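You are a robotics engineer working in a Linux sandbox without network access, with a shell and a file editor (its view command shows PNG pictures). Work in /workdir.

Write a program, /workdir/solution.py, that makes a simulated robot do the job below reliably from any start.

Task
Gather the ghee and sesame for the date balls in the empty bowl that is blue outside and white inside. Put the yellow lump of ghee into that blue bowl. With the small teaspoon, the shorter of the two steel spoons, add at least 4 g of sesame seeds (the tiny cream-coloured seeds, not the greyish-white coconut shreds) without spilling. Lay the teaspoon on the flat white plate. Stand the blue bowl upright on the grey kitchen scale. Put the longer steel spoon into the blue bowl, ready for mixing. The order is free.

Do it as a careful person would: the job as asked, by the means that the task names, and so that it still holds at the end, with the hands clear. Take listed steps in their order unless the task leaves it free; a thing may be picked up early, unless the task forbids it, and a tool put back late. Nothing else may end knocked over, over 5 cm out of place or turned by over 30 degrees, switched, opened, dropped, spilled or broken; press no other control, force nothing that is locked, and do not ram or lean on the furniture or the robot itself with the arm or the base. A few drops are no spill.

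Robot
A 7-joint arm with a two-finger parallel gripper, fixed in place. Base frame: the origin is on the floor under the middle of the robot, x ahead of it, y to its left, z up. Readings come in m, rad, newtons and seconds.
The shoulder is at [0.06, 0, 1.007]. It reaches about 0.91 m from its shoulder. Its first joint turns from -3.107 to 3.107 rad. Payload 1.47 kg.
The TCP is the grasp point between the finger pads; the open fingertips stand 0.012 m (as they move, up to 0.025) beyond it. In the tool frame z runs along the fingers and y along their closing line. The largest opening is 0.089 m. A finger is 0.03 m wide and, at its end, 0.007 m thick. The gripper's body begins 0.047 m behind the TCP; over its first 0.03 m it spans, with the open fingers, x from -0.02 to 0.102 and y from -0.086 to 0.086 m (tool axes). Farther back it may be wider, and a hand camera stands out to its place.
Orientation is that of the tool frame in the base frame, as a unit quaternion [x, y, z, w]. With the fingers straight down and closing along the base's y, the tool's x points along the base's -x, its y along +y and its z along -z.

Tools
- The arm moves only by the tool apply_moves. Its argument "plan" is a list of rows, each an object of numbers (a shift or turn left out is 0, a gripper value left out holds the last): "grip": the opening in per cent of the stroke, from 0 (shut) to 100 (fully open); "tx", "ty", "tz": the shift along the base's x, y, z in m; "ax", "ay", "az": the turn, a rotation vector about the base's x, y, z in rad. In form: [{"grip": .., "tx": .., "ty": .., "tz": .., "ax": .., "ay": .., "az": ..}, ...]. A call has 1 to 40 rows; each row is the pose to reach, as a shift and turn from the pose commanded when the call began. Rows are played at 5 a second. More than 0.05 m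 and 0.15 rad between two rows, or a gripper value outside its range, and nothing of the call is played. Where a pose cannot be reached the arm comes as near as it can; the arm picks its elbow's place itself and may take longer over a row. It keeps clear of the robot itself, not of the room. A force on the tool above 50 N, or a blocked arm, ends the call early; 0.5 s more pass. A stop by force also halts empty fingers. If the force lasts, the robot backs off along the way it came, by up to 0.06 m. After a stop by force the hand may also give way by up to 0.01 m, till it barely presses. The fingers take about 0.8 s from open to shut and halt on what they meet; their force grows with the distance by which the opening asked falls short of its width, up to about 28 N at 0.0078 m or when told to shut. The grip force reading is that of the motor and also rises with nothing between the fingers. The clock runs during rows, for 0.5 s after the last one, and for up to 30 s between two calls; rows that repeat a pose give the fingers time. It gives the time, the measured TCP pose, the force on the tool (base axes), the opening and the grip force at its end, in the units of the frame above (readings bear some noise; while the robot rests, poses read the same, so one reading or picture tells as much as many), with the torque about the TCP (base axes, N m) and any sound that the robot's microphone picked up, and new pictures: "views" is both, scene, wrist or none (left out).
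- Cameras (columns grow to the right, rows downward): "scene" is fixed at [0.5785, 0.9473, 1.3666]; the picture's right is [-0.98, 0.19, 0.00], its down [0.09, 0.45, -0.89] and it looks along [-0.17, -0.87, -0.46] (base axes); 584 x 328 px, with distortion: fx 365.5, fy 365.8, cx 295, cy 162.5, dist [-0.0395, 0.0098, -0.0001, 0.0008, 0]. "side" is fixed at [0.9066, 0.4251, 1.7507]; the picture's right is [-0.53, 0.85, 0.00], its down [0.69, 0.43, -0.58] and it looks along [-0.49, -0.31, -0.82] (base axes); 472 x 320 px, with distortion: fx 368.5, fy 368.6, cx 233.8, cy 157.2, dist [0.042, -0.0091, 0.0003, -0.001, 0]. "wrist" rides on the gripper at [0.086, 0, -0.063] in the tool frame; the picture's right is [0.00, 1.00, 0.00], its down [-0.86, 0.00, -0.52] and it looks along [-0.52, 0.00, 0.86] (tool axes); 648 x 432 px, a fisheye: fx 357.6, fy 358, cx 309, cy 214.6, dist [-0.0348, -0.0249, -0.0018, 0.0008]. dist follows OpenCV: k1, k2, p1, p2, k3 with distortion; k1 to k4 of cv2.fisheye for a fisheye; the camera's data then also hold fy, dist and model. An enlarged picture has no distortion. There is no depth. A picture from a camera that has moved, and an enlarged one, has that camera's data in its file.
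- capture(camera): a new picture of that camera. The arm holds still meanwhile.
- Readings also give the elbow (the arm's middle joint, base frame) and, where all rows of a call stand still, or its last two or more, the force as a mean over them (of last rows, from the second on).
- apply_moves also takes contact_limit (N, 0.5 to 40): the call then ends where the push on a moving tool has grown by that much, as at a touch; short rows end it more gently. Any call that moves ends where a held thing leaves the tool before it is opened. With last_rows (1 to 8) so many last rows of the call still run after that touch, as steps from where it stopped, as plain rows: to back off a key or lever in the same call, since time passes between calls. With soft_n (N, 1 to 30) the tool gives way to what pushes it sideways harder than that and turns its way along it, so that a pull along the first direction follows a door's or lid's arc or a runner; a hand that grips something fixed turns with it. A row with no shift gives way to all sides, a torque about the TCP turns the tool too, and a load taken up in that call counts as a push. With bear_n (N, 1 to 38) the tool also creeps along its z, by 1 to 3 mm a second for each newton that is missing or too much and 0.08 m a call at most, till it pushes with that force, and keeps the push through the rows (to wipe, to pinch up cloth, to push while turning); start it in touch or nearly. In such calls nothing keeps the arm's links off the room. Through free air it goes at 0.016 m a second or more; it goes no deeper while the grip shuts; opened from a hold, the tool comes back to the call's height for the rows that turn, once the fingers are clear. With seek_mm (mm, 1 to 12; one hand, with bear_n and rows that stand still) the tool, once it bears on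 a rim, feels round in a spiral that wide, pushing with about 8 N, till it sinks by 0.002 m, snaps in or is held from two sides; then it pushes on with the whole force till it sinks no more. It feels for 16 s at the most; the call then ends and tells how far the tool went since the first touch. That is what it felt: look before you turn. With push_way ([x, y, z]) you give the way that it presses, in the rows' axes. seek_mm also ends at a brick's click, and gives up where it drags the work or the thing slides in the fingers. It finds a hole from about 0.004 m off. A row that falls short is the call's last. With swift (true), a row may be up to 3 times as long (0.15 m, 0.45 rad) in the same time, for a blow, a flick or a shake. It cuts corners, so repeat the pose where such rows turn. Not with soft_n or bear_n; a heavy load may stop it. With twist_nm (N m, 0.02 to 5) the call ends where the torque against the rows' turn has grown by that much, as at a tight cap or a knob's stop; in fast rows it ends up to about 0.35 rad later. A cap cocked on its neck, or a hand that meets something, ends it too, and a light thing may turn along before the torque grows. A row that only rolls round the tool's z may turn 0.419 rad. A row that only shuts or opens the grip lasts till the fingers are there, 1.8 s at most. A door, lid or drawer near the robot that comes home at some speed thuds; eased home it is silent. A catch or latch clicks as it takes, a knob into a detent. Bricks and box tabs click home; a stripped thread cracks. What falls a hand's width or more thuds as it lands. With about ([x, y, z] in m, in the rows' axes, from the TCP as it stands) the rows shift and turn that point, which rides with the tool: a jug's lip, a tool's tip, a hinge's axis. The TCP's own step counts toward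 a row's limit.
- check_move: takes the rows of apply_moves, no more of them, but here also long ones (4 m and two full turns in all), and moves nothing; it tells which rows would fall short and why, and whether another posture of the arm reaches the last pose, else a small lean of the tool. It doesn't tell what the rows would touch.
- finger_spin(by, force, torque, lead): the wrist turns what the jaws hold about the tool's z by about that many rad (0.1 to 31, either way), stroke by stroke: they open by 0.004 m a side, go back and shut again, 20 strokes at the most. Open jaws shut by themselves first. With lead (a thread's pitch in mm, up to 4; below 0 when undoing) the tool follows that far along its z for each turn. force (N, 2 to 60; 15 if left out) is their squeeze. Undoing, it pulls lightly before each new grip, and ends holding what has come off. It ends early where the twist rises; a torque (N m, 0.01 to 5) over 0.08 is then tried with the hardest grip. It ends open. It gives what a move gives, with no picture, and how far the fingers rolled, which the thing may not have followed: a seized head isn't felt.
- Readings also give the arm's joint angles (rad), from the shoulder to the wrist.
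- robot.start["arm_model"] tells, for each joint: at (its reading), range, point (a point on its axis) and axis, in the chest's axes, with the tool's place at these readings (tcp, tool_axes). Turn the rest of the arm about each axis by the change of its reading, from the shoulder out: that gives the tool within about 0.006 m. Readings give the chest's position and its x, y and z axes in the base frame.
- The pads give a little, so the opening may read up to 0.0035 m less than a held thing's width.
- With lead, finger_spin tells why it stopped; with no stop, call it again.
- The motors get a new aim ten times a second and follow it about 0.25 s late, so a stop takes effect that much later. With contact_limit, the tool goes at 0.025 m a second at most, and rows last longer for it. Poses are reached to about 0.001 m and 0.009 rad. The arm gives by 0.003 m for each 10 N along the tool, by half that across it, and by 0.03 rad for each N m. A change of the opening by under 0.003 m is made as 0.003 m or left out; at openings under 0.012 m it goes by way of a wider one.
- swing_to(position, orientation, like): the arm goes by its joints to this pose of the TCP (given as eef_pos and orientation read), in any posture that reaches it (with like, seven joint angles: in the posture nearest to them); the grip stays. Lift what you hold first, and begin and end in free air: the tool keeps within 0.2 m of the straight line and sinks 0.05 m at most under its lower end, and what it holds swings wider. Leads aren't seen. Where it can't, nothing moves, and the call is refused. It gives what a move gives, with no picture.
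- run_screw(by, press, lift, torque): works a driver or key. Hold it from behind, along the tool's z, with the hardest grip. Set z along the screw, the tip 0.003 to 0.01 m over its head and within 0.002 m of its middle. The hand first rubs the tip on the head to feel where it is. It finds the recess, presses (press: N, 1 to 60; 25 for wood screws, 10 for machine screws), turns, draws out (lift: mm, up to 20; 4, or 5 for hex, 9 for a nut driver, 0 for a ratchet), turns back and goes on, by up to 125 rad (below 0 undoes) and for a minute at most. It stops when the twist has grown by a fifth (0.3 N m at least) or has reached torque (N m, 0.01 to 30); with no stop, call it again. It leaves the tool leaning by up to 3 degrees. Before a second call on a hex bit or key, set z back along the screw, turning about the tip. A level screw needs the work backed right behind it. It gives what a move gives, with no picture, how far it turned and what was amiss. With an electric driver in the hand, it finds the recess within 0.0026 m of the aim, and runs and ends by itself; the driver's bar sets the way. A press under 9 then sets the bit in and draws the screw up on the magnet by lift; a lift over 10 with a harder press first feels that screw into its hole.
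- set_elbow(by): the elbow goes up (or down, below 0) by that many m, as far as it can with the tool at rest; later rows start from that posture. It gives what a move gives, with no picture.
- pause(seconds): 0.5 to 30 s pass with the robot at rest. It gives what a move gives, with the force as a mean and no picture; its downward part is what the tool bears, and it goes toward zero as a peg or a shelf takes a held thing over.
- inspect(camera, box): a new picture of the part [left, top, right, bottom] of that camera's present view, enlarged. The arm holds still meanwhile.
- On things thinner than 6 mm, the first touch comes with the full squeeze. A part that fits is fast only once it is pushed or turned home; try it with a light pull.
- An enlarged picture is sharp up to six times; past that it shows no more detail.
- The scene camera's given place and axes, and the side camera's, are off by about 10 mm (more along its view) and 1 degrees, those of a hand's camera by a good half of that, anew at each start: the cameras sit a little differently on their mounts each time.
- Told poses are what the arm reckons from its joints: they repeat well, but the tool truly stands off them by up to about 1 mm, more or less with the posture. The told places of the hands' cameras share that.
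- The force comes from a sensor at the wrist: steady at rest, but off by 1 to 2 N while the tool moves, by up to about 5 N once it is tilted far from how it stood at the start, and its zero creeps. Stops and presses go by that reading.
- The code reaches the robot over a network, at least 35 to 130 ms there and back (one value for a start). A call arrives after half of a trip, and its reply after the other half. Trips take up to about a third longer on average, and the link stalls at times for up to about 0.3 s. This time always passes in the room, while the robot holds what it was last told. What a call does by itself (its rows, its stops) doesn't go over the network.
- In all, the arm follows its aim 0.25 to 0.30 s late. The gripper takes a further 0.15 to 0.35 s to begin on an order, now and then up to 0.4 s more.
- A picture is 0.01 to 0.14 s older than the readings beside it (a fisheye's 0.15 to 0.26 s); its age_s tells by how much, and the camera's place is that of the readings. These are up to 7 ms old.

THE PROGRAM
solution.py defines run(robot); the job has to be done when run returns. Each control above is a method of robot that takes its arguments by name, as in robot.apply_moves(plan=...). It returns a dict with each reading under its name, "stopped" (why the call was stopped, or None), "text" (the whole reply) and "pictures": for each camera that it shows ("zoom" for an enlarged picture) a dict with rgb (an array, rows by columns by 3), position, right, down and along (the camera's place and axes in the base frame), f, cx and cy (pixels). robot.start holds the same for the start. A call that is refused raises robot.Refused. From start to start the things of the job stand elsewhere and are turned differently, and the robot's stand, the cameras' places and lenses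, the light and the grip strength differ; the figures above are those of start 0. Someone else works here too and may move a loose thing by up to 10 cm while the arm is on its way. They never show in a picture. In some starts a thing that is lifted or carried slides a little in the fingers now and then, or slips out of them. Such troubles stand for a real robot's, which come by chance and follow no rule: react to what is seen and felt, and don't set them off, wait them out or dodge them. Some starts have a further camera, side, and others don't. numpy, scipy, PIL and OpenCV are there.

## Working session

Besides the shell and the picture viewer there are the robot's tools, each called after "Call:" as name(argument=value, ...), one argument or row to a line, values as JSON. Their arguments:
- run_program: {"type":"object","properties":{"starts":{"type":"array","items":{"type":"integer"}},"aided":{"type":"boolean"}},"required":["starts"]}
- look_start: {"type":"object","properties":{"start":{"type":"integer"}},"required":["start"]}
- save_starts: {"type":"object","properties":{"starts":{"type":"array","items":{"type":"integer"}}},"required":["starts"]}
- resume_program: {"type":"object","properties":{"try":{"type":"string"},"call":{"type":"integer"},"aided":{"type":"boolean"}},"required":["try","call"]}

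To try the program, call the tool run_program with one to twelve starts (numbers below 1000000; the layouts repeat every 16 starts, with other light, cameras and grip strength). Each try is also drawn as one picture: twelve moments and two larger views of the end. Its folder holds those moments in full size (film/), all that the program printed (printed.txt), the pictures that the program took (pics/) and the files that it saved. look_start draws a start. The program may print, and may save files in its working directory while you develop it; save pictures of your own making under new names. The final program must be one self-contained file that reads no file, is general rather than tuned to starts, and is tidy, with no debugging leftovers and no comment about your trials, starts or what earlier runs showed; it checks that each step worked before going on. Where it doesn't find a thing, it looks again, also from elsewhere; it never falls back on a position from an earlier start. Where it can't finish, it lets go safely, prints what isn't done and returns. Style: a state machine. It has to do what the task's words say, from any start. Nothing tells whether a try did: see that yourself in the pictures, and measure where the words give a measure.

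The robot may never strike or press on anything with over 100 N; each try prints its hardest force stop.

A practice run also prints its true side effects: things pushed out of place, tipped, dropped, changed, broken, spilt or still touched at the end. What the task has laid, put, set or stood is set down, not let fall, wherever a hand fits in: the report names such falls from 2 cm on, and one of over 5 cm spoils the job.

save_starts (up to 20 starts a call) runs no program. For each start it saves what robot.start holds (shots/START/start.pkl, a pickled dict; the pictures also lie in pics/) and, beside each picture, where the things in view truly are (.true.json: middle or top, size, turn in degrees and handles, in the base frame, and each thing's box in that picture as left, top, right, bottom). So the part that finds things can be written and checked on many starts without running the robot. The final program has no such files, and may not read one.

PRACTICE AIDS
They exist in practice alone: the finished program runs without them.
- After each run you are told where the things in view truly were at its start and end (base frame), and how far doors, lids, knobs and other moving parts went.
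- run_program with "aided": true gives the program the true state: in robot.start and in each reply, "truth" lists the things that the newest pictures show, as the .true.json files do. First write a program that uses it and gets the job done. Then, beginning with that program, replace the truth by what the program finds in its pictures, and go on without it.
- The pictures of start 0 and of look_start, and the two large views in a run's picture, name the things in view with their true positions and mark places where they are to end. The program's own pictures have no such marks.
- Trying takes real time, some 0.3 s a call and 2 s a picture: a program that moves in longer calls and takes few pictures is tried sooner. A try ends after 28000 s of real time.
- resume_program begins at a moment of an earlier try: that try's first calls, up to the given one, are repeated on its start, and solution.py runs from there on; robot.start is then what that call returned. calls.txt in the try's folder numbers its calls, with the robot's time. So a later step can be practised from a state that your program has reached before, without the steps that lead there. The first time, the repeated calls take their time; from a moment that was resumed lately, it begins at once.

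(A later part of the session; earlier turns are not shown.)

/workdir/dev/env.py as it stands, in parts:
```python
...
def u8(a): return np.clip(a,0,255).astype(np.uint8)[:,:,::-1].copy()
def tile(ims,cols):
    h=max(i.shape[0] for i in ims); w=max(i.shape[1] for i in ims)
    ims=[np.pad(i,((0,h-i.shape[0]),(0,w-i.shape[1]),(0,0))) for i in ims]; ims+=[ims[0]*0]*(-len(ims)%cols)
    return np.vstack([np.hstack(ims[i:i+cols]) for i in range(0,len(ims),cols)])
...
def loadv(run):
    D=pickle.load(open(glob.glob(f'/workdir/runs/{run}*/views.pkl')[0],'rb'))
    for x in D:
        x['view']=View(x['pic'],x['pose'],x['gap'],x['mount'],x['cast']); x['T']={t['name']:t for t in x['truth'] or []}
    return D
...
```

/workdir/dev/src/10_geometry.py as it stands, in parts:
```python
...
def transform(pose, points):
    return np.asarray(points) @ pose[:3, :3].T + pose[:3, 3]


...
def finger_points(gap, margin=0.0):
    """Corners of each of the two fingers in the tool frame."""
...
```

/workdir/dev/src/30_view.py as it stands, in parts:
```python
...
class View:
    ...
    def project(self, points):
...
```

```bash
cd /workdir && cat dev/src/70_hand.py
```

```text
# ---------------------------------------------------------------- taking and carrying

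class Hand:
    """Takes, carries and sets down one thing at a time."""

    def __init__(self, arm, eye, kitchen):
        self.arm, self.kin, self.eye, self.kitchen = arm, arm.kin, eye, kitchen
        self.load = None
        self.seat = None
        self.origin = None

    def holding_at(self, pose):
        """The tool's pose that brings the load to this pose."""
        return pose @ inverse(self.seat)

    def facing(self, facing, place):
        """The tool's pose that brings the load to a place, turned only about the vertical."""
        axes = attitude(facing - hand_angles(self.arm.pose[:3, :3])[0]) @ self.load_pose[:3, :3]
        return self.holding_at(pose_of(place, axes))

    @property
    def load_pose(self):
        return self.arm.pose @ self.seat

    def choose(self, options, gap, spare=()):
        """From (cost, poses) options the cheapest that the arm can follow; tight ones cost more."""
        points = hand_points(gap)

        def cost(option):
            room = self.kitchen.clearance(transform(option[1][-1], points), spare)
            return option[0] + 200 * max(0.006 - room, 0)

        for _, poses in sorted(options, key=cost):
            if self.kin.passes(*poses):
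                return poses
        raise Trouble("the place is out of reach")

    def approach(self, thing, plan):
        """Hover over a thing and look, till it stays where it was seen. Returns the grasp."""
        if thing.pose is None:
            self.kitchen.seek(thing)
        for _ in range(4):
            before = thing.pose
            hover, grasp = plan()
            self.arm.travel(hover, STROKE)
            if not self.kitchen.spot(thing, self.eye.look()):
                self.kitchen.seek(thing)
                continue
            distance, angle = pose_error(thing.pose, before)
            if distance < 0.012 and angle < 0.12:
                return thing.pose @ inverse(before) @ grasp
        raise Trouble(f"the {thing.name} was not where it had been seen")

    def reach_in(self, grasp, gap, slack=0.004):
        """Go down to a grasp; a touch may come only within the slack of its end."""
        self.arm.move(drawn_back(grasp, 0.045), gap=gap)
        if self.arm.feel(grasp, force=3.5):
            if pose_error(self.arm.pose, grasp)[0] > slack:
                raise Trouble("the fingers met something on their way down")
            self.arm.move(shifted(self.arm.pose, 0.001 * UP))

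    def take(self, thing):
        """Count the thing between the fingers as the load, and lift it a little."""
        self.load, self.origin = thing, self.arm.pose
        self.seat = inverse(self.arm.pose) @ thing.pose
        self.arm.move(self.kin.raised(self.arm.pose, self.arm.position[2] + 0.028), speed=0.06)

    def look_past_load(self):
        """A view with the load blanked out, after a check of how a spoon sits."""
        view = self.eye.look()
        if isinstance(self.load, Spoon):
            self.track_spoon(view)
        self.load.hide_in(view, self.load_pose)
        return view

    def route(self, end, spare):
        """Waypoints to a pose that keep the load low, clear of the dishes and not over them."""
        start = self.arm.pose
        body = transform(self.seat, self.load.body)
        points = np.vstack([body, hand_points(self.arm.gap)])
        aside = heading(bearing(end[:3, 3] - start[:3, 3]) + math.pi / 2)
        options = []
        for lift in (0.028, 0.06, 0.085, 0.11):
            first, last = (self.kin.raised(
                pose, pose[2, 3] + COUNTER + lift - transform(pose, body)[:, 2].min())
                for pose in (start, end))
            for swerve, share in itertools.product(np.linspace(-0.12, 0.12, 9), (0.3, 0.5, 0.7)):
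                middle = shifted(self.kin.between(first, last, share), swerve * aside)
                way = np.array([self.kin.between(a, b, fraction) for fraction in np.linspace(0, 1, 7)
                                for a, b in ((first, middle), (middle, last))])
                swept = points @ np.swapaxes(way[:, :3, :3], 1, 2) + way[:, None, :3, 3]
                tight = max(0.012 - self.kitchen.clearance(swept, [self.load]), 0)
                over = self.kitchen.trespass((way @ self.seat)[:, :3, 3], [self.load, *spare])
                cost = 30 * tight + lift + 2 * over + 0.1 * abs(swerve)
                options.append((cost, [first, middle, last, end]))
        for _, waypoints in sorted(options, key=lambda option: option[0]):
            if self.kin.passes(*waypoints):
                return waypoints
        raise Trouble(f"there is no way for the {self.load.name}")

    def carry(self, end, spare=(), speed=0.12):
        if pose_error(self.arm.pose, end)[0] < 0.02:
            self.arm.move(end, speed=speed)
        else:
            self.arm.move(*self.route(end, spare), speed=speed, turn_speed=0.5)

    def bring(self, target, plan):
        """Carry the load to the first of the planned poses and look at the target from there,
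        till both stay as they were seen. Returns the poses, set right by the last look."""
        for _ in range(4):
            place, seat = target.position, self.seat
            poses = plan()
            self.carry(poses[0], [target])
            self.check_target(target)
            if apart(target.position, place) < 0.01 and pose_error(self.seat, seat)[1] < 0.1:
                return [shifted(self.holding_at(pose @ seat), target.position - place)
                        for pose in poses]
        raise Trouble(f"the {target.name} was not where it had been seen")

    def check_target(self, target):
        """Find the target past the load; from higher up and nearer the robot if need be."""
        for _ in range(3):
            if self.kitchen.spot(target, self.look_past_load()):
                return
            inward = -0.03 * heading(self.kin.azimuth(self.arm.position))
            self.arm.move(self.kin.raised(shifted(self.arm.pose, inward), self.arm.position[2] + 0.045),
                          speed=0.06)
        raise Trouble(f"the {target.name} is not where it was")

    def set_down(self, pose, force, overshoot=0.008):
        """Lower the load till it rests; trouble if that is well above the planned pose."""
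        if self.arm.position[2] > pose[2, 3] + 0.025:
            self.arm.move(shifted(pose, 0.02 * UP), speed=0.06)
        self.arm.feel(shifted(pose, -overshoot * UP), force=force, speed=0.015)
        if self.arm.position[2] > pose[2, 3] + 0.015:
            raise Trouble(f"the {self.load.name} met something before it was down")

    def let_go(self, opening=0.016):
        """Open the fingers a little and draw them back."""
        self.load.pose, self.load = self.load_pose, None
        self.arm.grip(self.arm.gap + opening)
        self.arm.move(drawn_back(self.arm.pose, 0.06), speed=0.08)

    def track_spoon(self, view):
        """Find how the spoon now sits in the fingers. Returns whether it shows there."""
        spoon, outline, slides = self.load, self.load.held_outline, []
        for slide, pitch in itertools.product(np.arange(-0.021, 0.022, 0.003),
                                              np.arange(-0.7, 0.71, 0.05)):
            axes = attitude(0, pitch)
            slides.append(pose_of(spoon.grip + axes @ ([slide, 0, 0] - spoon.grip), axes))
        slides = self.load_pose @ np.array(slides)
        best = outline.fit([view], self.load_pose, (0.002, 0, 0, 0, 0.04, 0.03), spoon.grip)
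        for roll in (0, 0.15):
            guess = best.pose if roll else slides[outline.score([view], slides, 2.0).argmax()]
            rival = outline.fit([view], guess, (0.002, 0, 0, roll, 0.04, 0.03), spoon.grip)
            if rival.score > best.score + 0.05:
                best = rival
        if best.score > 0.3:
            self.seat = inverse(self.arm.pose) @ best.pose
        return best.score > 0.3

    def holds_load(self):
        if isinstance(self.load, Ghee):
            return bool(self.load.find(self.eye.look(), self.load_pose[:3, 3], 0.02))
        return self.load is not None and self.arm.gap > 0.0012

    def put_back(self):
        """Set the load down where it was taken."""
        self.carry(self.kin.raised(self.origin, self.origin[2, 3] + 0.03))
        self.arm.move(shifted(self.origin, 0.015 * UP), speed=0.06)
        self.put_down_here()

    def put_down_here(self):
        depth = transform(self.load_pose, self.load.body)[:, 2].min() - COUNTER + 0.005
        self.arm.feel(shifted(self.arm.pose, -depth * UP), force=3.0)
        self.let_go()

    def come_free(self):
        """Take the empty hand up and away; a lost load is to be looked for below it."""
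        if self.load:
            self.load.pose = pose_of(at_height(self.load_pose[:3, 3], COUNTER), np.eye(3))
        self.load = None
        self.arm.grip(max(self.arm.gap + 0.012, 0.02))
        self.arm.move(drawn_back(self.arm.pose, 0.06), speed=0.08)
```

```bash
cd /workdir && cat dev/src/80_job.py; cat dev/hooks.py dev/setup.py dev/env.py dev/show.py
```

```text
# ---------------------------------------------------------------- the job

class Job:
    """The state machine. A state is a method that does one step and returns the next state."""

    TRIES = 6
    SEEDS_WANTED = 6.0
    PINCH_GAP = 0.026

    # Places of the teaspoon's tip: along its heading from the bowl's middle, height over the
    # seeds or over the blue bowl's foot, and the dip of the spoon in degrees.
    OVER_SEEDS = (0.024, 0.032, -4)
    DIP = ((-0.018, 0.022, 40), (-0.018, 0.006, 40))
    DIG = ((0.002, -0.014, 38), (0.018, -0.018, 30), (0.028, -0.010, 22), (0.028, 0.002, 13),
           (0.026, 0.017, 3), OVER_SEEDS)
    POUR = ((0.015, 0.095, -4), (0.020, 0.055, 35), (0.000, 0.062, 65))

    def __init__(self, robot):
        self.robot = robot
        self.arm = Arm(robot)
        self.kin = self.arm.kin
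        self.eye = Eye(self.arm)
        self.kitchen = Kitchen(self.eye)
        self.hand = Hand(self.arm, self.eye, self.kitchen)
        self.goals = {
            "the ghee in the blue bowl": self.take_ghee,
            "the sesame in the blue bowl": self.take_teaspoon,
            "the teaspoon on the plate": self.take_teaspoon,
            "the blue bowl on the scale": self.take_bowl,
            "the long spoon in the blue bowl": self.take_long_spoon}
        self.goal, self.done, self.tries, self.troubles = None, set(), Counter(), []
        self.seeds_poured, self.seeds_on_spoon, self.scoops = 0.0, 0.0, 0

    def run(self):
        state = self.survey
        while state:
            try:
                state = state()
            except (Trouble, self.robot.Refused) as trouble:
                print(f"Trouble in {state.__name__}: {trouble}")
                self.troubles.append(state)
                if state == self.give_up:
                    break
                state = self.give_up if self.troubles[-3:] == [self.recover] * 3 else self.recover
        missing = [goal for goal in self.goals if goal not in self.done]
        print("Not done: " + "; ".join(missing) if missing else "The job is done.")

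    # -------- choosing and recovering

    def survey(self):
        self.kitchen.survey()
        return self.choose

    def choose(self):
        for goal, state in self.goals.items():
            if goal not in self.done and self.tries[goal] < self.TRIES:
                self.goal = goal
                self.tries[goal] += 1
                return state
        return self.withdraw

    def achieve(self):
        self.done.add(self.goal)
        return self.choose

    def recover(self):
        """With the load still in hand try the step again, else put it back and start afresh."""
        hand, failed = self.hand, self.troubles[-1]
        if not hand.holds_load():
            lost, self.seeds_on_spoon = hand.load, 0.0
            hand.come_free()
            if lost:
                self.kitchen.seek(lost)
            return self.choose
        self.arm.move(self.kin.raised(self.arm.pose, self.arm.position[2] + 0.03), speed=0.06)
        carrying = (self.put_ghee, self.scoop, self.pour, self.lay_teaspoon, self.put_bowl,
                    self.put_long_spoon)
        if failed in carrying and self.troubles.count(failed) % 3:
            return failed
        hand.put_back()
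        return self.choose

    def give_up(self):
        if self.hand.holds_load():
            self.hand.put_down_here()
        return self.withdraw()

    def withdraw(self):
        self.arm.travel(self.kin.raised(self.arm.pose, COUNTER + 0.3))

    def known(self, *things):
        for thing in things:
            if thing.pose is None:
                self.kitchen.seek(thing)

    # -------- the ghee

    def take_ghee(self):
        ghee, hand = self.kitchen.ghee, self.hand
        self.known(self.kitchen.bowl)

        def plan():
            options = []
            for twist, pitch in itertools.product(np.linspace(-1.5, 1.5, 7), (0, 0.25)):
                axes = hand_axes(self.kin.azimuth(ghee.position) + twist, pitch)
                grasp = drawn_back(pose_of(ghee.position + 0.012 * UP, axes), 0.016)
                options.append((0.2 * abs(twist) + 2 * pitch, [drawn_back(grasp, 0.09), grasp]))
            return hand.choose(options, STROKE, [self.kitchen.plate])

        hand.reach_in(hand.approach(ghee, plan), 0.08)
        for gap in np.arange(0.0666, 0.025, -0.0032):
            self.arm.grip(gap)
            if self.arm.squeeze > 2.7:
                break
        else:
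            raise Trouble("the fingers found no ghee")
        hand.take(ghee)
        if not ghee.find(self.eye.look(), hand.load_pose[:3, 3], 0.014):
            raise Trouble("the ghee did not come up")
        return self.put_ghee

    def put_ghee(self):
        bowl, ghee, hand = self.kitchen.bowl, self.kitchen.ghee, self.hand

        def plan():
            options = []
            for twist in np.linspace(-1.5, 1.5, 7):
                facing = self.kin.azimuth(bowl.position) + twist
                place = bowl.position + 0.016 * heading(facing) + (bowl.floor + 0.003) * UP
                down = hand.facing(facing, place)
                options.append((abs(twist), [shifted(down, (bowl.height + 0.004) * UP), down]))
            return hand.choose(options, self.arm.gap, [bowl])

        hand.set_down(hand.bring(bowl, plan)[-1], force=2.0)
        hand.let_go()
        self.arm.move(drawn_back(self.arm.pose, 0.05), gap=STROKE)
        if not self.kitchen.spot(ghee, self.eye.look(), 0.06) or apart(ghee.position, bowl.position) > 0.04:
            raise Trouble("the ghee is not in the bowl")
        return self.achieve

    # -------- the spoons

    def spoon_grasps(self, spoon):
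        """Pinches of a spoon's handle: whether the camera is on the head's side, pitch, roll, poses."""
        point = transform(spoon.pose, spoon.grip)
        floor = self.kitchen.support(spoon, point)
        fingers = np.vstack(finger_points(self.PINCH_GAP))
        for head_side, pitch, roll in itertools.product(
                (True, False), (0, 0.15, -0.15, 0.3, -0.3, 0.42, -0.42), (0, 0.18, -0.18, 0.33, -0.33)):
            axes = hand_axes(bearing(spoon.pose[:3, 0]) + (0 if head_side else math.pi), pitch, roll)
            grasp = drawn_back(pose_of(point, axes), finger_reach(self.PINCH_GAP) - 0.010)
            sunk = floor - 0.002 - transform(grasp, fingers)[:, 2].min()
            grasp = drawn_back(grasp, max(sunk, 0))
            yield head_side, pitch, roll, [drawn_back(grasp, 0.07), grasp]

    def take_spoon(self, spoon, plan):
        self.hand.reach_in(self.hand.approach(spoon, plan), self.PINCH_GAP, slack=0.007)
        self.arm.grip(0)
        if not 0.0012 < self.arm.gap < 0.016:
            raise Trouble(f"the fingers missed the {spoon.name}")
        self.hand.take(spoon)
        if not self.hand.track_spoon(self.eye.look()):
            raise Trouble(f"the {spoon.name} does not show between the fingers")

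    def take_teaspoon(self):
        spoon = self.kitchen.teaspoon
        self.known(self.kitchen.sesame, self.kitchen.bowl, self.kitchen.plate)

        def plan():
            options = [(abs(pitch - 0.15) + 3 * abs(roll) if head_side and pitch > 0.1 and not roll
                        else 0.5 + abs(pitch) + 3 * abs(roll), poses)
                       for head_side, pitch, roll, poses in self.spoon_grasps(spoon)]
            return self.hand.choose(options, self.PINCH_GAP, [self.kitchen.plate])

        self.take_spoon(spoon, plan)
        return self.scoop if self.needs_seeds() and self.held_for_scooping() else self.lay_teaspoon

    def needs_seeds(self):
        return self.goal == "the sesame in the blue bowl"

    def held_for_scooping(self):
        """Whether the spoon's hollow faces the camera and the hand stands as scooping needs."""
        facing, pitch, roll = hand_angles(self.hand.seat[:3, :3].T)
        return abs(facing) < 0.3 and 0.03 < pitch < 0.55 and abs(roll) < 0.25 and self.arm.gap > 0.004

    def spoon_path(self, centre, yaw, places):
        """The tool's poses that take the tip of the held spoon through these places."""
        poses = []
        for along, height, dip in places:
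            axes = attitude(yaw, math.radians(dip))
            tip = centre + along * heading(yaw) + height * UP
            poses.append(self.hand.holding_at(pose_of(tip - axes @ self.hand.load.tip, axes)))
        return poses

    def scooping_path(self):
        """Scoops run across the line from the robot, each in a lane of its own."""
        sesame, options = self.kitchen.sesame, []
        lane = (0.0, -0.011, 0.011)[self.scoops % 3]
        for twist in (-1.5, -1.35, -1.65, -1.2, -1.8, 1.5, 1.35, 1.65, 1.2, 1.8):
            yaw = self.kin.azimuth(sesame.position) + twist
            centre = sesame.position + lane * heading(yaw + math.pi / 2) + sesame.SEED_LEVEL * UP
            path = self.spoon_path(centre, yaw, (self.OVER_SEEDS, *self.DIP, *self.DIG))
            options.append((0.01 * len(options), path))
        return self.hand.choose(options, self.arm.gap, [sesame])

    def scoop(self):
        path = self.hand.bring(self.kitchen.sesame, self.scooping_path)
        if not self.held_for_scooping():
            return self.lay_teaspoon
        self.scoops += 1
        self.arm.move(*path[:3], speed=0.07, turn_speed=0.5)
        if self.arm.feel(*path[3:], force=9.0, speed=0.02):
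            raise Trouble("the teaspoon met something hard")
        self.seeds_on_spoon = self.weigh_spoonful()
        return self.pour

    def weigh_spoonful(self):
        return 2.0

    def pour(self):
        bowl, ghee, hand = self.kitchen.bowl, self.kitchen.ghee, self.hand
        yaw = bearing(hand.load_pose[:3, 0])

        def plan():
            free_side = bowl.position - ghee.position
            centre = bowl.position + 0.012 * heading(bearing(free_side))
            return hand.choose([(abs(turn), self.spoon_path(centre, yaw + turn, self.POUR))
                                for turn in np.linspace(-0.9, 0.9, 7)], self.arm.gap, [bowl])

        self.arm.move(self.kin.raised(self.arm.pose, plan()[0][2, 3]), plan()[0], speed=0.06, turn_speed=0.25)
        hand.check_target(bowl)
        path = plan()
        self.arm.move(*path, speed=0.04, turn_speed=0.4)
        self.arm.move(*path[1::-1], speed=0.1)
        self.seeds_poured += self.seeds_on_spoon
        self.seeds_on_spoon = 0.0
        if self.seeds_poured < self.SEEDS_WANTED:
            return self.scoop
        self.done.add(self.goal)
        self.goal = "the teaspoon on the plate"
        return self.lay_teaspoon

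    def lay_teaspoon(self):
        """Lay it across the line from the robot: from there it can be taken for scooping, too."""
        plate, spoon, hand = self.kitchen.plate, self.kitchen.teaspoon, self.hand

        def plan():
            options = []
            for twist, roll in itertools.product(np.linspace(-2.4, 2.4, 13), (0, 0.3, -0.3, 0.8, -0.8)):
                axes = attitude(self.kin.azimuth(plate.position) + twist, 0, roll)
                down = hand.holding_at(pose_of(plate.position + (plate.floor + 0.001) * UP, axes))
                lean = math.acos(-down[2, 2])
                options.append((abs(twist + 1.6) + 2 * abs(roll) + 10 * max(lean - 0.55, 0),
                                [shifted(down, 0.04 * UP), down]))
            return hand.choose(options, self.arm.gap, [plate])

        hand.set_down(hand.bring(plate, plan)[-1], force=2.5)
        hand.let_go()
        self.arm.grip(STROKE)
        if not self.kitchen.spot(spoon, self.eye.look(), 0.06) or apart(spoon.position, plate.position) > 0.035:
            raise Trouble("the teaspoon is not on the plate")
        return self.choose if self.needs_seeds() else self.achieve

    # -------- the bowl

    def take_bowl(self):
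        bowl, hand = self.kitchen.bowl, self.hand
        self.known(self.kitchen.scale)

        def plan():
            options = []
            for swing, side in itertools.product(np.linspace(-2, 2, 11), (1, -1)):
                spoke = self.kin.azimuth(bowl.position) + math.pi + swing
                rim = bowl.position + (bowl.radius - 0.0015) * heading(spoke) + bowl.height * UP
                grasp = drawn_back(pose_of(rim, hand_axes(spoke + side * math.pi / 2, 0, 0.31 * side)), -0.004)
                options.append((abs(swing) + 0.1 * side, [drawn_back(grasp, 0.085), grasp]))
            return hand.choose(options, 0.03, [bowl])

        hand.reach_in(hand.approach(bowl, plan), 0.03)
        unloaded = self.arm.reading["ft_force"][2]
        self.arm.grip(0)
        if not 0.003 < self.arm.gap < 0.022:
            raise Trouble("the fingers missed the bowl's rim")
        hand.take(bowl)
        if self.arm.reading["ft_force"][2] > unloaded - 1.2:
            raise Trouble("the bowl did not come up")
        return self.put_bowl

    def put_bowl(self):
        bowl, scale, hand = self.kitchen.bowl, self.kitchen.scale, self.hand

        def plan():
            pan, options = transform(scale.pose, scale.PAN), []
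            spoke = bearing(self.arm.position - hand.load_pose[:3, 3])
            for swing in np.linspace(-1, 1, 9):
                turn = self.kin.azimuth(pan) + math.pi + swing - spoke
                down = hand.holding_at(pose_of(pan, attitude(bearing(hand.load_pose[:3, 0]) + turn)))
                options.append((abs(swing), [shifted(down, 0.025 * UP), down]))
            return hand.choose(options, self.arm.gap, [bowl, scale])

        hand.set_down(hand.bring(scale, plan)[-1], force=3.0)
        hand.let_go()
        self.kitchen.seek(bowl)
        if apart(bowl.position, transform(scale.pose, scale.PAN)) > 0.03:
            raise Trouble("the bowl is not on the middle of the scale")
        return self.achieve

    # -------- the long spoon

    def mixing_places(self, seat):
        """Ways to lean the long spoon in the bowl, its tip low on one side, its handle over the rim."""
        bowl, spoon, options = self.kitchen.bowl, self.kitchen.long_spoon, []
        for swing, roll in itertools.product(np.linspace(-2.0, 2.0, 11), (0, 0.25, -0.25)):
            yaw = self.kin.azimuth(bowl.position) + math.pi + swing
            axes = attitude(yaw, 0.48, roll)
            tip = bowl.position + 0.04 * heading(yaw) + 0.018 * UP
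            down = pose_of(tip - axes @ spoon.tip, axes) @ inverse(seat)
            body = transform(down, hand_points(self.PINCH_GAP)[-25:])
            if body[:, 2].min() > bowl.position[2] + bowl.height + 0.012:
                options.append((0.3 * abs(swing) + 2 * abs(roll), [shifted(down, 0.064 * UP), down]))
        return options

    def take_long_spoon(self):
        spoon = self.kitchen.long_spoon
        self.known(self.kitchen.bowl)

        def plan():
            options = []
            grasps = sorted(self.spoon_grasps(spoon), key=lambda g: abs(g[1]) + 3 * abs(g[2]) + 0.3 * g[0])
            for head_side, pitch, roll, poses in grasps:
                if len(options) < 4 and self.kin.passes(*poses) and any(
                        self.kin.reaches(*place) for _, place in self.mixing_places(inverse(poses[-1]) @ spoon.pose)):
                    options.append((0.1 * len(options), poses))
            return self.hand.choose(options, self.PINCH_GAP)

        self.take_spoon(spoon, plan)
        return self.put_long_spoon

    def put_long_spoon(self):
        bowl, spoon, hand = self.kitchen.bowl, self.kitchen.long_spoon, self.hand
        down = hand.bring(bowl, lambda: hand.choose(self.mixing_places(hand.seat), self.arm.gap, [bowl]))[-1]
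        hand.set_down(down, force=2.0, overshoot=0.004)
        hand.let_go(0.012)
        self.eye.look_from_above(bowl.position, 0.3)
        return self.achieve


def run(robot):
    Job(robot).run()


# ---- development hooks (not part of the final program)
import pickle, traceback, time
LOG = dict(views=[], state='', truth={})
NAMES = {'plate': 'side plate', 'blue bowl': 'cereal bowl', 'scale': 'kitchen scale', 'ghee': 'ghee lump', 'sesame': 'sesame bowl', 'teaspoon': 'teaspoon', 'long spoon': 'spoon'}
def dlog(*a):
    with open('log.txt', 'a') as f: print(*a, file=f)
def f3(v): return np.round(np.asarray(v, float), 3).tolist()
class Spy:
    def __init__(s, robot): s.r = robot; s.start = robot.start; s.Refused = robot.Refused; s.job = None
    def __getattr__(s, name):
        def call(**kw):
            rep = getattr(s.r, name)(**kw)
            if 'truth' in rep and rep.get('pictures'): LOG['truth'] = {t['name']: t for t in rep['truth']}
            if name in ('capture', 'inspect'):
                j = s.job; pic = list(rep['pictures'].values())[0]
                LOG['views'].append(dict(tag=LOG['state'], kind=name, pic=pic, truth=rep.get('truth'), pose=j.arm.pose, gap=j.arm.gap, mount=j.eye.mount, cast=j.eye.cast,
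                                         load=j.hand.load and j.hand.load.name, seat=j.hand.seat))
                dlog('   pic', len(LOG['views']) - 1, name)
            else:
                dlog('  ', name, len(kw.get('plan', [])), 't', rep['time_s'], 'p', f3(rep['eef_pos']), 'F', rep['ft_force'], 'gap', rep['finger_gap'], 'gf', rep['grip_force'], 'q7', rep['joint angles'][6], 'q3', rep['joint angles'][2], (rep['stopped'] or '')[:90])
            return rep
        return call
def versus(name, pose, lift=0):
    t = LOG['truth'].get(NAMES.get(name))
    if not t: return ''
    c = np.array(t['centre']); mid = transform(pose, [0, 0, lift])
    return f"err {f3(mid - c)} yaw {math.degrees(bearing(pose[:3, 0])):.0f}/{t.get('yaw')} tilt {math.degrees(math.acos(min(1, pose[2, 2]))):.0f}/{t.get('tilt')}"
MID = {'plate': .01, 'blue bowl': .034, 'scale': .009, 'ghee': .014, 'sesame': .025, 'teaspoon': .007, 'long spoon': .009}
_sight = Kitchen.sight
def sight(self, thing, view, point, half):
    s = _sight(self, thing, view, point, half)
    if s or half < 0.25: dlog('   sight', thing.name, s and (round(s.score, 2), f3(s.pose[:3, 3])), versus(thing.name, s.pose, MID[thing.name]) if s else '')
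    return s
Kitchen.sight = sight
_track = Hand.track_spoon
def track(self, view):
    old = self.seat; ok = _track(self, view)
    d = inverse(old) @ self.seat
    dlog('   track', ok, round(float(self.load.held_outline.score([view], self.load_pose)), 2), 'moved', f3(transform(d, self.load.grip) - self.load.grip), f3(rotation_vector(d[:3, :3])), 'angles', f3(hand_angles(self.seat[:3, :3].T)), versus(self.load.name, self.load_pose, MID[self.load.name]))
    return ok
Hand.track_spoon = track
def _state(name):
    fn = getattr(Job, name)
    def state(self):
        LOG['state'] = name; dlog(name, self.arm.reading['time_s'])
        try: return fn(self)
        except Trouble as t: dlog('TROUBLE', t); raise
    state.__name__ = name; setattr(Job, name, state)
for _n in [n for n in vars(Job) if n.startswith(('take_', 'put_', 'lay_')) and n != 'take_spoon' or n in ('survey', 'scoop', 'pour', 'recover', 'withdraw', 'check')]: _state(_n)
def zoom_at(job, points, pad=6):
    v = job.eye.look(); p = v.project(points); lo, hi = p.min(0) - pad, p.max(0) + pad
    c, r = (lo + hi) / 2, (hi - lo).max() / 2
    return job.robot.inspect(camera='wrist', box=[int(max(0, c[0] - r)), int(max(0, c[1] - r)), int(min(648, c[0] + r)), int(min(432, c[1] + r))])
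def read_scale(job):
    k = job.kitchen; LOG['state'] = 'display'
    P = transform(k.scale.pose, [-0.085, 0, 0.018])
    job.eye.look_from_above(P - 0.03 * k.scale.pose[:3, 0], 0.3)
    rep = zoom_at(job, P + ring(0.045, 0)); cv2.imwrite('display.png', cv2.resize(rep['pictures']['zoom']['rgb'][:, :, ::-1], (160, 160), interpolation=cv2.INTER_AREA))
def run(robot):
    spy = Spy(robot); job = spy.job = Job(spy)
    try:
        setup(job); job.run()
        if job.hand.load is None: read_scale(job)
    except Exception: print(traceback.format_exc())
    pickle.dump(LOG['views'], open('views.pkl', 'wb'))
    print('tries', list(job.tries.values()), 'scoops', job.scoops, 'seeds', round(job.seeds_poured, 1))
def setup(job):
    def weigh():
        zoom_at(job, transform(job.hand.load_pose, job.hand.load.outline.points[job.hand.load.outline.points[:, 0] > 0.02])); return 2.0
    job.weigh_spoonful = weigh
import glob,pickle,time,sys,os
exec(''.join(open(f).read() for f in sorted(glob.glob('/workdir/dev/src/*.py'))))
np.set_printoptions(precision=4,suppress=True,linewidth=170)
RUNS=sorted(glob.glob('/workdir/runs/01[01]_start*/data.pkl'))
def load(f):
    d=pickle.load(open(f,'rb')); T={}
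    for x in d: T.update({t['name']:t for t in x['truth']})
    return d,T
def views_of(d,mount=np.eye(4)): return [View(x['pic'],x['pose'],x['gap'],mount) for x in d]
def cal(f):
    c=f.replace('data.pkl','mount.npy')
    if not os.path.exists(c):
        d,T=load(f); np.save(c,calibrate(views_of(d[:4])))
    return np.load(c)
def u8(a): return np.clip(a,0,255).astype(np.uint8)[:,:,::-1].copy()
def tile(ims,cols):
    h=max(i.shape[0] for i in ims); w=max(i.shape[1] for i in ims)
    ims=[np.pad(i,((0,h-i.shape[0]),(0,w-i.shape[1]),(0,0))) for i in ims]; ims+=[ims[0]*0]*(-len(ims)%cols)
    return np.vstack([np.hstack(ims[i:i+cols]) for i in range(0,len(ims),cols)])
def draw(im,v,o,pose,col=(0,255,0),s=1):
    for p in v.project(transform(pose,o.points)): cv2.circle(im,tuple(np.rint((p+.5)*s-.5).astype(int)),1 if s>1 else 0,col,-1)
    return im
def loadv(run):
    D=pickle.load(open(glob.glob(f'/workdir/runs/{run}*/views.pkl')[0],'rb'))
    for x in D:
        x['view']=View(x['pic'],x['pose'],x['gap'],x['mount'],x['cast']); x['T']={t['name']:t for t in x['truth'] or []}
    return D
def kitchen():
    return Kitchen(None)
def thing_of(k,name): return {t.name:t for t in (k.plate,k.bowl,k.scale,k.ghee,k.sesame,k.teaspoon,k.long_spoon)}[name]
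exec(open('/workdir/dev/env.py').read())
D=loadv(sys.argv[1]); cols=int(sys.argv[2]); s=float(sys.argv[3]); k=kitchen(); ims=[]
print([(i,x['tag']) for i,x in enumerate(D)] if len(sys.argv)<5 else '')
for i in map(int,sys.argv[4:]):
    x=D[i]; v=x['view']; im=u8(v.rgb*(0.6+0.4*v.clear[...,None]))
    if x['load'] and 'spoon' in x['load']: draw(im,v,thing_of(k,x['load']).held_outline,x['pose']@x['seat'])
    im=cv2.resize(im,None,fx=s*432/im.shape[0],fy=s*432/im.shape[0],interpolation=cv2.INTER_AREA); cv2.putText(im,f"{i} {x['tag']}",(4,14),0,.45,(0,255,0),1); ims.append(im)
if ims: cv2.imwrite('/workdir/v/m.jpg',tile(ims,cols))
```

```bash
cd /workdir && ls runs | tail -30; ls runs/013_start107; cat runs/013_start107/printed.txt | head -60; nproc; free -g
```

```text
002_start0
003_start4
004_start20
004_start36
004_start4
004_start52
005_start4
006_start20
007_start20
007_start21
007_start24
007_start27
008_start21
009_start21
010_start100
010_start101
010_start102
011_start104
011_start105
011_start106
011_start107
011_start108
011_start109
011_start110
011_start111
011_start112
011_start113
011_start114
012_start107
013_start107
calls.txt
display.png
film
film.png
log.txt
pics
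printed.txt
solution.py
views.pkl
Trouble in scoop: the sesame is not where it was
Trouble in scoop: the sesame is not where it was
Trouble in scoop: the sesame is not where it was
Trouble in take_teaspoon: the fingers missed the teaspoon
Trouble in scoop: the sesame is not where it was
Trouble in scoop: the sesame is not where it was
Trouble in scoop: the sesame was not where it had been seen
Trouble in scoop: the sesame is not where it was
Trouble in scoop: the sesame is not where it was
Trouble in scoop: the sesame is not where it was
Trouble in lay_teaspoon: the teaspoon is not on the plate
Trouble in take_teaspoon: the teaspoon was not where it had been seen
Trouble in take_teaspoon: the teaspoon was not where it had been seen
Trouble in take_teaspoon: the teaspoon was not where it had been seen
Trouble in take_teaspoon: the teaspoon was not where it had been seen
Trouble in take_teaspoon: the teaspoon was not where it had been seen
Trouble in take_teaspoon: the teaspoon was not where it had been seen
Not done: the teaspoon on the plate
tries [1, 5, 6, 1, 1] scoops 3 seeds 6.0
2
               total        used        free      shared  buff/cache   available
Mem:               3           0           3           0           0           3
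Swap:              0           0           0
```

```bash
cd /workdir && python dev/show.py 013 1 1 | fold -w 200; grep -n -v "apply_moves\|swing_to" runs/013_start107/log.txt | cut -c1-210 | head -150
```

```text
[(0, 'survey'), (1, 'survey'), (2, 'survey'), (3, 'survey'), (4, 'take_ghee'), (5, 'take_ghee'), (6, 'put_ghee'), (7, 'put_ghee'), (8, 'take_teaspoon'), (9, 'take_teaspoon'), (10, 'scoop'), (11, 'scoo
p'), (12, 'scoop'), (13, 'scoop'), (14, 'scoop'), (15, 'pour'), (16, 'scoop'), (17, 'scoop'), (18, 'scoop'), (19, 'pour'), (20, 'scoop'), (21, 'scoop'), (22, 'scoop'), (23, 'scoop'), (24, 'scoop'), (2
5, 'scoop'), (26, 'scoop'), (27, 'scoop'), (28, 'scoop'), (29, 'take_teaspoon'), (30, 'take_teaspoon'), (31, 'take_teaspoon'), (32, 'take_teaspoon'), (33, 'scoop'), (34, 'scoop'), (35, 'scoop'), (36, 
'scoop'), (37, 'scoop'), (38, 'scoop'), (39, 'scoop'), (40, 'scoop'), (41, 'scoop'), (42, 'scoop'), (43, 'take_teaspoon'), (44, 'take_teaspoon'), (45, 'take_teaspoon'), (46, 'scoop'), (47, 'scoop'), (
48, 'scoop'), (49, 'scoop'), (50, 'scoop'), (51, 'scoop'), (52, 'scoop'), (53, 'scoop'), (54, 'scoop'), (55, 'take_teaspoon'), (56, 'take_teaspoon'), (57, 'scoop'), (58, 'scoop'), (59, 'scoop'), (60, 
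'pour'), (61, 'lay_teaspoon'), (62, 'lay_teaspoon'), (63, 'lay_teaspoon'), (64, 'lay_teaspoon'), (65, 'lay_teaspoon'), (66, 'lay_teaspoon'), (67, 'take_teaspoon'), (68, 'take_teaspoon'), (69, 'take_te
aspoon'), (70, 'take_teaspoon'), (71, 'take_teaspoon'), (72, 'take_teaspoon'), (73, 'take_teaspoon'), (74, 'take_teaspoon'), (75, 'take_teaspoon'), (76, 'take_teaspoon'), (77, 'take_teaspoon'), (78, '
take_teaspoon'), (79, 'take_teaspoon'), (80, 'take_teaspoon'), (81, 'take_teaspoon'), (82, 'take_teaspoon'), (83, 'take_teaspoon'), (84, 'take_teaspoon'), (85, 'take_teaspoon'), (86, 'take_teaspoon'),
 (87, 'take_teaspoon'), (88, 'take_teaspoon'), (89, 'take_teaspoon'), (90, 'take_teaspoon'), (91, 'take_teaspoon'), (92, 'take_teaspoon'), (93, 'take_teaspoon'), (94, 'take_teaspoon'), (95, 'take_teas
poon'), (96, 'take_teaspoon'), (97, 'take_teaspoon'), (98, 'take_teaspoon'), (99, 'take_teaspoon'), (100, 'take_teaspoon'), (101, 'take_teaspoon'), (102, 'take_teaspoon'), (103, 'take_teaspoon'), (104
, 'take_teaspoon'), (105, 'take_teaspoon'), (106, 'take_teaspoon'), (107, 'take_teaspoon'), (108, 'take_teaspoon'), (109, 'take_teaspoon'), (110, 'take_teaspoon'), (111, 'take_teaspoon'), (112, 'take_
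teaspoon'), (113, 'take_teaspoon'), (114, 'take_teaspoon'), (115, 'take_bowl'), (116, 'put_bowl'), (117, 'put_bowl'), (118, 'take_long_spoon'), (119, 'take_long_spoon'), (120, 'put_long_spoon'), (121,
 'put_long_spoon'), (122, 'display'), (123, 'display'), (124, 'display')]
1:survey 0.0
4:   pic 0 capture
7:   pic 1 capture
10:   pic 2 capture
13:   pic 3 capture
14:   sight plate (0.85, [0.282, 0.354, 0.9]) err [-0.001, -0.0, 0.0] yaw 0/-45.0 tilt 0/0
15:   sight plate (0.79, [0.281, 0.354, 0.9]) err [-0.002, -0.0, 0.0] yaw 0/-45.0 tilt 0/0
16:   sight plate (0.9, [0.282, 0.353, 0.9]) err [-0.001, -0.001, 0.0] yaw 0/-45.0 tilt 0/0
17:   sight scale (0.83, [0.377, 0.62, 0.9]) 
18:   sight blue bowl (0.86, [0.511, 0.125, 0.9]) err [-0.0, 0.0, 0.0] yaw 0/140.0 tilt 0/0
19:   sight blue bowl (0.87, [0.511, 0.126, 0.9]) err [-0.0, 0.001, 0.0] yaw 0/140.0 tilt 0/0
20:   sight blue bowl (0.86, [0.511, 0.125, 0.9]) err [-0.0, -0.0, 0.0] yaw 0/140.0 tilt 0/0
21:   sight sesame (np.float32(0.31), [0.652, 0.249, 0.9]) err [-0.001, -0.0, 0.0] yaw 0/-45.0 tilt 0/0
22:   sight sesame (np.float32(0.31), [0.652, 0.249, 0.9]) err [-0.001, -0.0, 0.0] yaw 0/-45.0 tilt 0/0
23:   sight ghee (np.float64(0.94), [0.281, 0.354, 0.905]) err [-0.003, 0.0, 0.0] yaw 0/None tilt 0/None
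24:   sight ghee (np.float64(0.94), [0.282, 0.353, 0.905]) err [-0.002, -0.001, 0.0] yaw 0/None tilt 0/None
25:   sight teaspoon (0.64, [0.447, 0.499, 0.9]) err [-0.002, 0.0, 0.0] yaw 49/49.0 tilt 0/0
26:   sight teaspoon (0.64, [0.448, 0.5, 0.9]) err [-0.001, 0.001, 0.0] yaw 50/49.0 tilt 0/0
27:   sight long spoon (0.68, [0.672, 0.007, 0.9]) err [0.002, 0.0, 0.0] yaw 149/149.0 tilt 0/0
28:   sight long spoon (0.72, [0.671, 0.007, 0.9]) err [0.001, 0.0, 0.0] yaw 149/149.0 tilt 0/0
29:take_ghee 18.0
32:   pic 4 capture
33:   sight ghee (np.float64(0.92), [0.281, 0.353, 0.905]) err [-0.003, -0.001, 0.0] yaw 0/None tilt 0/None
43:   pic 5 capture
44:put_ghee 43.2
46:   pic 6 capture
47:   sight blue bowl (0.66, [0.511, 0.125, 0.9]) err [-0.0, 0.0, 0.0] yaw 0/140.0 tilt 0/0
53:   pic 7 capture
54:   sight ghee (np.float64(0.94), [0.526, 0.127, 0.909]) err [-0.001, 0.001, 0.002] yaw 0/None tilt 0/None
55:take_teaspoon 58.5
59:   pic 8 capture
60:   sight teaspoon (0.68, [0.447, 0.497, 0.9]) err [-0.002, -0.002, 0.0] yaw 49/49.0 tilt 0/0
66:   pic 9 capture
67:   track True 0.6 moved [-0.0, 0.0, -0.0] [0.0, -0.02, -0.004] angles [0.003, 0.13, -0.0] err [-0.002, -0.002, 0.0] yaw 49/49.0 tilt 1/0
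68:scoop 72.3
70:   pic 10 capture
71:   track True 0.33 moved [0.0, -0.0, -0.0] [-0.0, 0.012, -0.015] angles [0.018, 0.142, -0.0] err [-0.001, 0.003, -0.001] yaw -64/-63.0 tilt 3/3
72:   sight sesame None 
74:   pic 11 capture
75:   track True 0.4 moved [0.0, 0.0, -0.0] [-0.0, 0.003, -0.004] angles [0.022, 0.145, -0.0] err [-0.001, 0.002, -0.0] yaw -64/-63.0 tilt 3/3
76:   sight sesame None 
78:   pic 12 capture
79:   track True 0.43 moved [-0.001, -0.0, -0.0] [0.0, -0.01, 0.0] angles [0.022, 0.135, 0.0] err [-0.001, 0.003, -0.0] yaw -64/-63.0 tilt 4/3
80:   sight sesame (np.float32(0.41), [0.652, 0.249, 0.9]) err [-0.001, -0.0, 0.0] yaw 0/-45.0 tilt 0/0
83:   pic 13 capture
84:   pic 14 inspect
85:pour 94.1
87:   pic 15 capture
88:   track False 0.17 moved [-0.0, -0.0, -0.0] [-0.0, -0.0, 0.0] angles [0.022, 0.135, 0.0] err [-0.001, 0.002, -0.0] yaw -63/-62.0 tilt 4/3
89:   sight blue bowl (0.76, [0.51, 0.127, 0.9]) err [-0.001, 0.001, 0.0] yaw 0/141.0 tilt 0/0
92:scoop 107.2
94:   pic 16 capture
95:   track True 0.35 moved [0.001, 0.0, -0.0] [0.0, 0.012, 0.002] angles [0.02, 0.147, -0.0] err [-0.001, 0.002, -0.0] yaw -63/-62.0 tilt 3/3
96:   sight sesame (np.float32(0.6), [0.652, 0.249, 0.9]) err [-0.001, 0.0, 0.0] yaw 0/-45.0 tilt 0/0
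99:   pic 17 capture
100:   pic 18 inspect
101:pour 119.7
103:   pic 19 capture
104:   track True 0.31 moved [0.002, 0.0, -0.0] [0.0, -0.088, -0.004] angles [0.024, 0.059, 0.002] err [-0.001, -0.0, 0.0] yaw -63/-62.0 tilt 9/4
105:   sight blue bowl (0.73, [0.51, 0.127, 0.9]) err [-0.001, 0.001, 0.0] yaw 0/141.0 tilt 0/0
108:scoop 132.9
110:   pic 20 capture
111:   track True 0.31 moved [-0.002, 0.0, 0.0] [0.0, 0.098, 0.0] angles [0.024, 0.157, -0.001] err [-0.002, 0.002, -0.001] yaw -63/-62.0 tilt 1/2
112:   sight sesame None 
114:   pic 21 capture
115:   track True 0.35 moved [0.0, 0.0, -0.0] [-0.0, -0.008, 0.002] angles [0.022, 0.149, -0.001] err [-0.001, 0.002, -0.0] yaw -63/-62.0 tilt 1/2
116:   sight sesame None 
118:   pic 22 capture
119:   track True 0.38 moved [-0.0, 0.0, -0.0] [0.0, 0.01, -0.006] angles [0.028, 0.16, -0.001] err [-0.001, 0.003, -0.0] yaw -63/-62.0 tilt 2/2
120:   sight sesame None 
122:TROUBLE the sesame is not where it was
123:recover 143.9
125:scoop 145.7
127:   pic 23 capture
128:   track False 0.25 moved [0.0, 0.0, 0.0] [0.0, -0.0, -0.0] angles [0.028, 0.16, -0.001] err [-0.001, 0.003, -0.001] yaw -63/-62.0 tilt 4/4
129:   sight sesame None 
131:   pic 24 capture
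132:   track True 0.35 moved [0.001, -0.0, -0.0] [0.0, 0.013, 0.006] angles [0.022, 0.172, -0.001] err [-0.001, 0.002, -0.0] yaw -63/-62.0 tilt 3/4
133:   sight sesame None 
135:   pic 25 capture
136:   track True 0.38 moved [-0.0, -0.0, -0.0] [0.0, -0.032, -0.002] angles [0.024, 0.14, -0.001] err [-0.001, 0.002, -0.0] yaw -63/-62.0 tilt 5/4
137:   sight sesame None 
139:TROUBLE the sesame is not where it was
140:recover 156.9
142:scoop 158.7
144:   pic 26 capture
145:   track True 0.32 moved [0.0, -0.0, -0.0] [0.0, 0.008, 0.004] angles [0.02, 0.148, -0.001] err [-0.0, 0.002, -0.001] yaw -63/-62.0 tilt 4/3
146:   sight sesame None 
148:   pic 27 capture
149:   track True 0.35 moved [-0.0, -0.0, -0.0] [-0.0, 0.015, 0.0] angles [0.02, 0.163, -0.001] err [-0.001, 0.001, -0.001] yaw -63/-62.0 tilt 3/3
150:   sight sesame None 
152:   pic 28 capture
153:   track True 0.4 moved [0.0, -0.0, 0.0] [-0.0, -0.027, -0.004] angles [0.024, 0.136, -0.001] err [-0.001, 0.002, -0.0] yaw -63/-62.0 tilt 4/3
154:   sight sesame None 
156:TROUBLE the sesame is not where it was
157:recover 169.6
164:take_teaspoon 184.2
168:   pic 29 capture
169:   sight teaspoon (0.65, [0.447, 0.497, 0.9]) err [-0.003, -0.001, 0.0] yaw 49/49.0 tilt 0/5
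174:TROUBLE the fingers missed the teaspoon
175:recover 196.8
178:take_teaspoon 200.5
182:   pic 30 capture
183:   sight teaspoon (0.7, [0.436, 0.408, 0.9]) err [-0.002, -0.002, 0.0] yaw 50/50.0 tilt 0/5
187:   pic 31 capture
188:   sight teaspoon (0.66, [0.436, 0.408, 0.9]) err [-0.002, -0.002, 0.0] yaw 50/50.0 tilt 0/5
194:   pic 32 capture
195:   track True 0.63 moved [0.0, 0.0, 0.0] [0.0, -0.008, -0.004] angles [0.005, 0.144, -0.007] err [-0.002, -0.001, 0.0] yaw 50/50.0 tilt 1/2
196:scoop 219.8
198:   pic 33 capture
199:   track True 0.32 moved [0.0, 0.0, -0.0] [-0.0, -0.002, -0.017] angles [0.021, 0.142, -0.006] err [-0.001, 0.002, 0.0] yaw -64/-63.0 tilt 4/4
200:   sight sesame None 
202:   pic 34 capture
203:   track True 0.33 moved [0.001, 0.0, -0.0] [0.0, -0.01, -0.007] angles [0.029, 0.132, -0.006] err [-0.0, 0.002, -0.0] yaw -64/-63.0 tilt 5/4
204:   sight sesame None 
206:   pic 35 capture
207:   track True 0.42 moved [-0.001, 0.0, 0.0] [0.0, 0.02, 0.006] angles [0.023, 0.152, -0.007] err [-0.001, 0.002, -0.0] yaw -64/-63.0 tilt 3/4
208:   sight sesame None 
210:TROUBLE the sesame is not where it was
211:recover 233.6
213:scoop 235.4
215:   pic 36 capture
216:   track True 0.36 moved [0.0, -0.0, -0.0] [0.14, -0.003, -0.0] angles [0.044, 0.144, -0.148] err [-0.001, 0.003, -0.0] yaw -63/-62.0 tilt 9/4
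217:   sight sesame None 
219:   pic 37 capture
220:   track True 0.37 moved [-0.0, 0.0, -0.0] [0.0, -0.007, -0.004] angles [0.048, 0.137, -0.147] err [-0.001, 0.002, 0.0] yaw -64/-62.0 tilt 9/4
221:   sight sesame None 
223:   pic 38 capture
224:   track True 0.36 moved [0.0, -0.0, 0.0] [0.0, -0.01, -0.004] angles [0.052, 0.127, -0.147] err [-0.001, 0.003, -0.0] yaw -64/-62.0 tilt 9/4
225:   sight sesame None 
227:TROUBLE the sesame is not where it was
228:recover 246.2
230:scoop 248.0
232:   pic 39 capture
233:   track True 0.35 moved [0.0, -0.0, 0.0] [-0.0, 0.02, 0.026] angles [0.026, 0.147, -0.147] err [0.0, -0.001, -0.0] yaw 110/110.0 tilt 3/6
234:   sight sesame (np.float32(0.61), [0.524, 0.137, 0.9]) err [-0.129, -0.112, 0.0] yaw 0/-45.0 tilt 0/0
236:   pic 40 capture
237:   track True 0.38 moved [0.0, -0.0, -0.0] [0.0, 0.002, -0.03] angles [0.056, 0.15, -0.148] err [0.0, 0.002, -0.001] yaw -88/-86.0 tilt 3/6
238:   sight sesame (np.float32(0.83), [0.652, 0.25, 0.9]) err [-0.001, 0.001, 0.0] yaw 0/-45.0 tilt 0/0
240:   pic 41 capture
241:   track True 0.45 moved [-0.0, -0.0, 0.0] [-0.263, 0.002, 0.037] angles [-0.022, 0.156, 0.118] err [0.001, -0.001, 0.0] yaw 111/110.0 tilt 16/8
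242:   sight sesame (np.float32(0.55), [0.523, 0.137, 0.9]) err [-0.13, -0.112, 0.0] yaw 0/-45.0 tilt 0/0
245:   pic 42 capture
246:   track False 0.03 moved [-0.0, 0.0, -0.0] [-0.0, 0.0, -0.0] angles [-0.022, 0.156, 0.118] err [0.0, 0.001, 0.001] yaw -87/-87.0 tilt 4/9
247:   sight sesame (np.float32(0.84), [0.653, 0.25, 0.9]) err [0.0, 0.001, 0.0] yaw 0/-45.0 tilt 0/0
248:TROUBLE the sesame was not where it had been seen
249:recover 283.9
256:take_teaspoon 299.7
260:   pic 43 capture
261:   sight teaspoon (0.66, [0.436, 0.408, 0.9]) err [-0.001, -0.002, 0.0] yaw 50/50.0 tilt 0/0
```

```bash
cd /workdir && python dev/show.py 013 3 0.75 9 10 12 15 20 39 && python - <<'E'
import cv2
print(cv2.imread('/workdir/v/m.jpg').shape)
E
```

```text
(648, 1458, 3)
```

View /workdir/v/m.jpg

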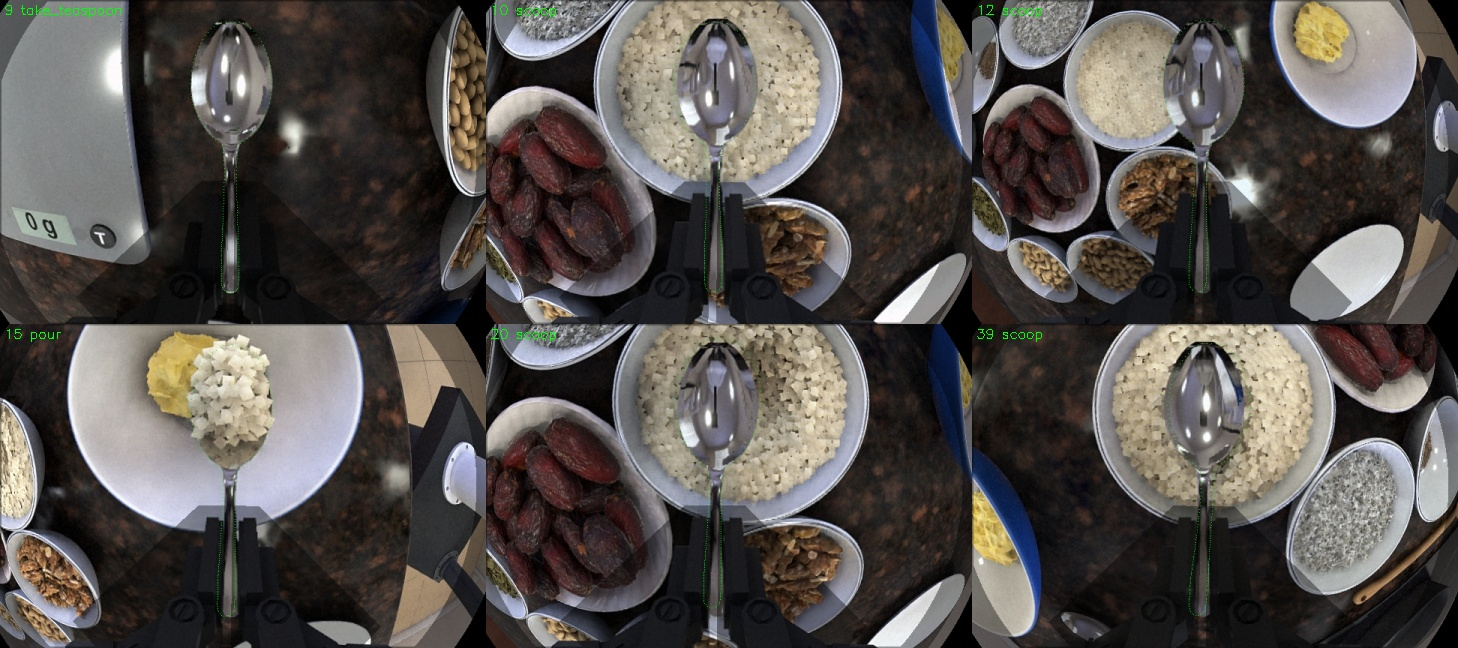

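```bash
cd /workdir && cat > dev/t_mask.py <<'E'
exec(open('/workdir/dev/env.py').read())
D=loadv('013')
print([(i,round(x['gap'],3)) for i,x in enumerate(D) if x['kind']=='capture' and x['gap']>0.01 and x['gap']<0.085])
ims=[]
for lo,hi in ((0.006,0.009),(0.045,0.06),(0.088,0.09),(0.009,0.02)):
    S=[x for x in D if x['kind']=='capture' and lo<x['gap']<hi]
    if not S: continue
    m=np.max([x['view'].rgb for x in S],axis=0); x=S[0]; v=x['view']
    im=u8(255*(m/255)**0.6)
    for fp in finger_points(x['gap']):
        px=v.project(transform(x['pose'],fp)).astype(np.int32); cv2.polylines(im,[cv2.convexHull(px)],True,(0,255,0),1)
    ims.append(im[180:])
cv2.imwrite('/workdir/v/m.jpg',tile(ims,2))
E
python dev/t_mask.py
```

```text
[(5, 0.051), (6, 0.051), (116, 0.012)]
```

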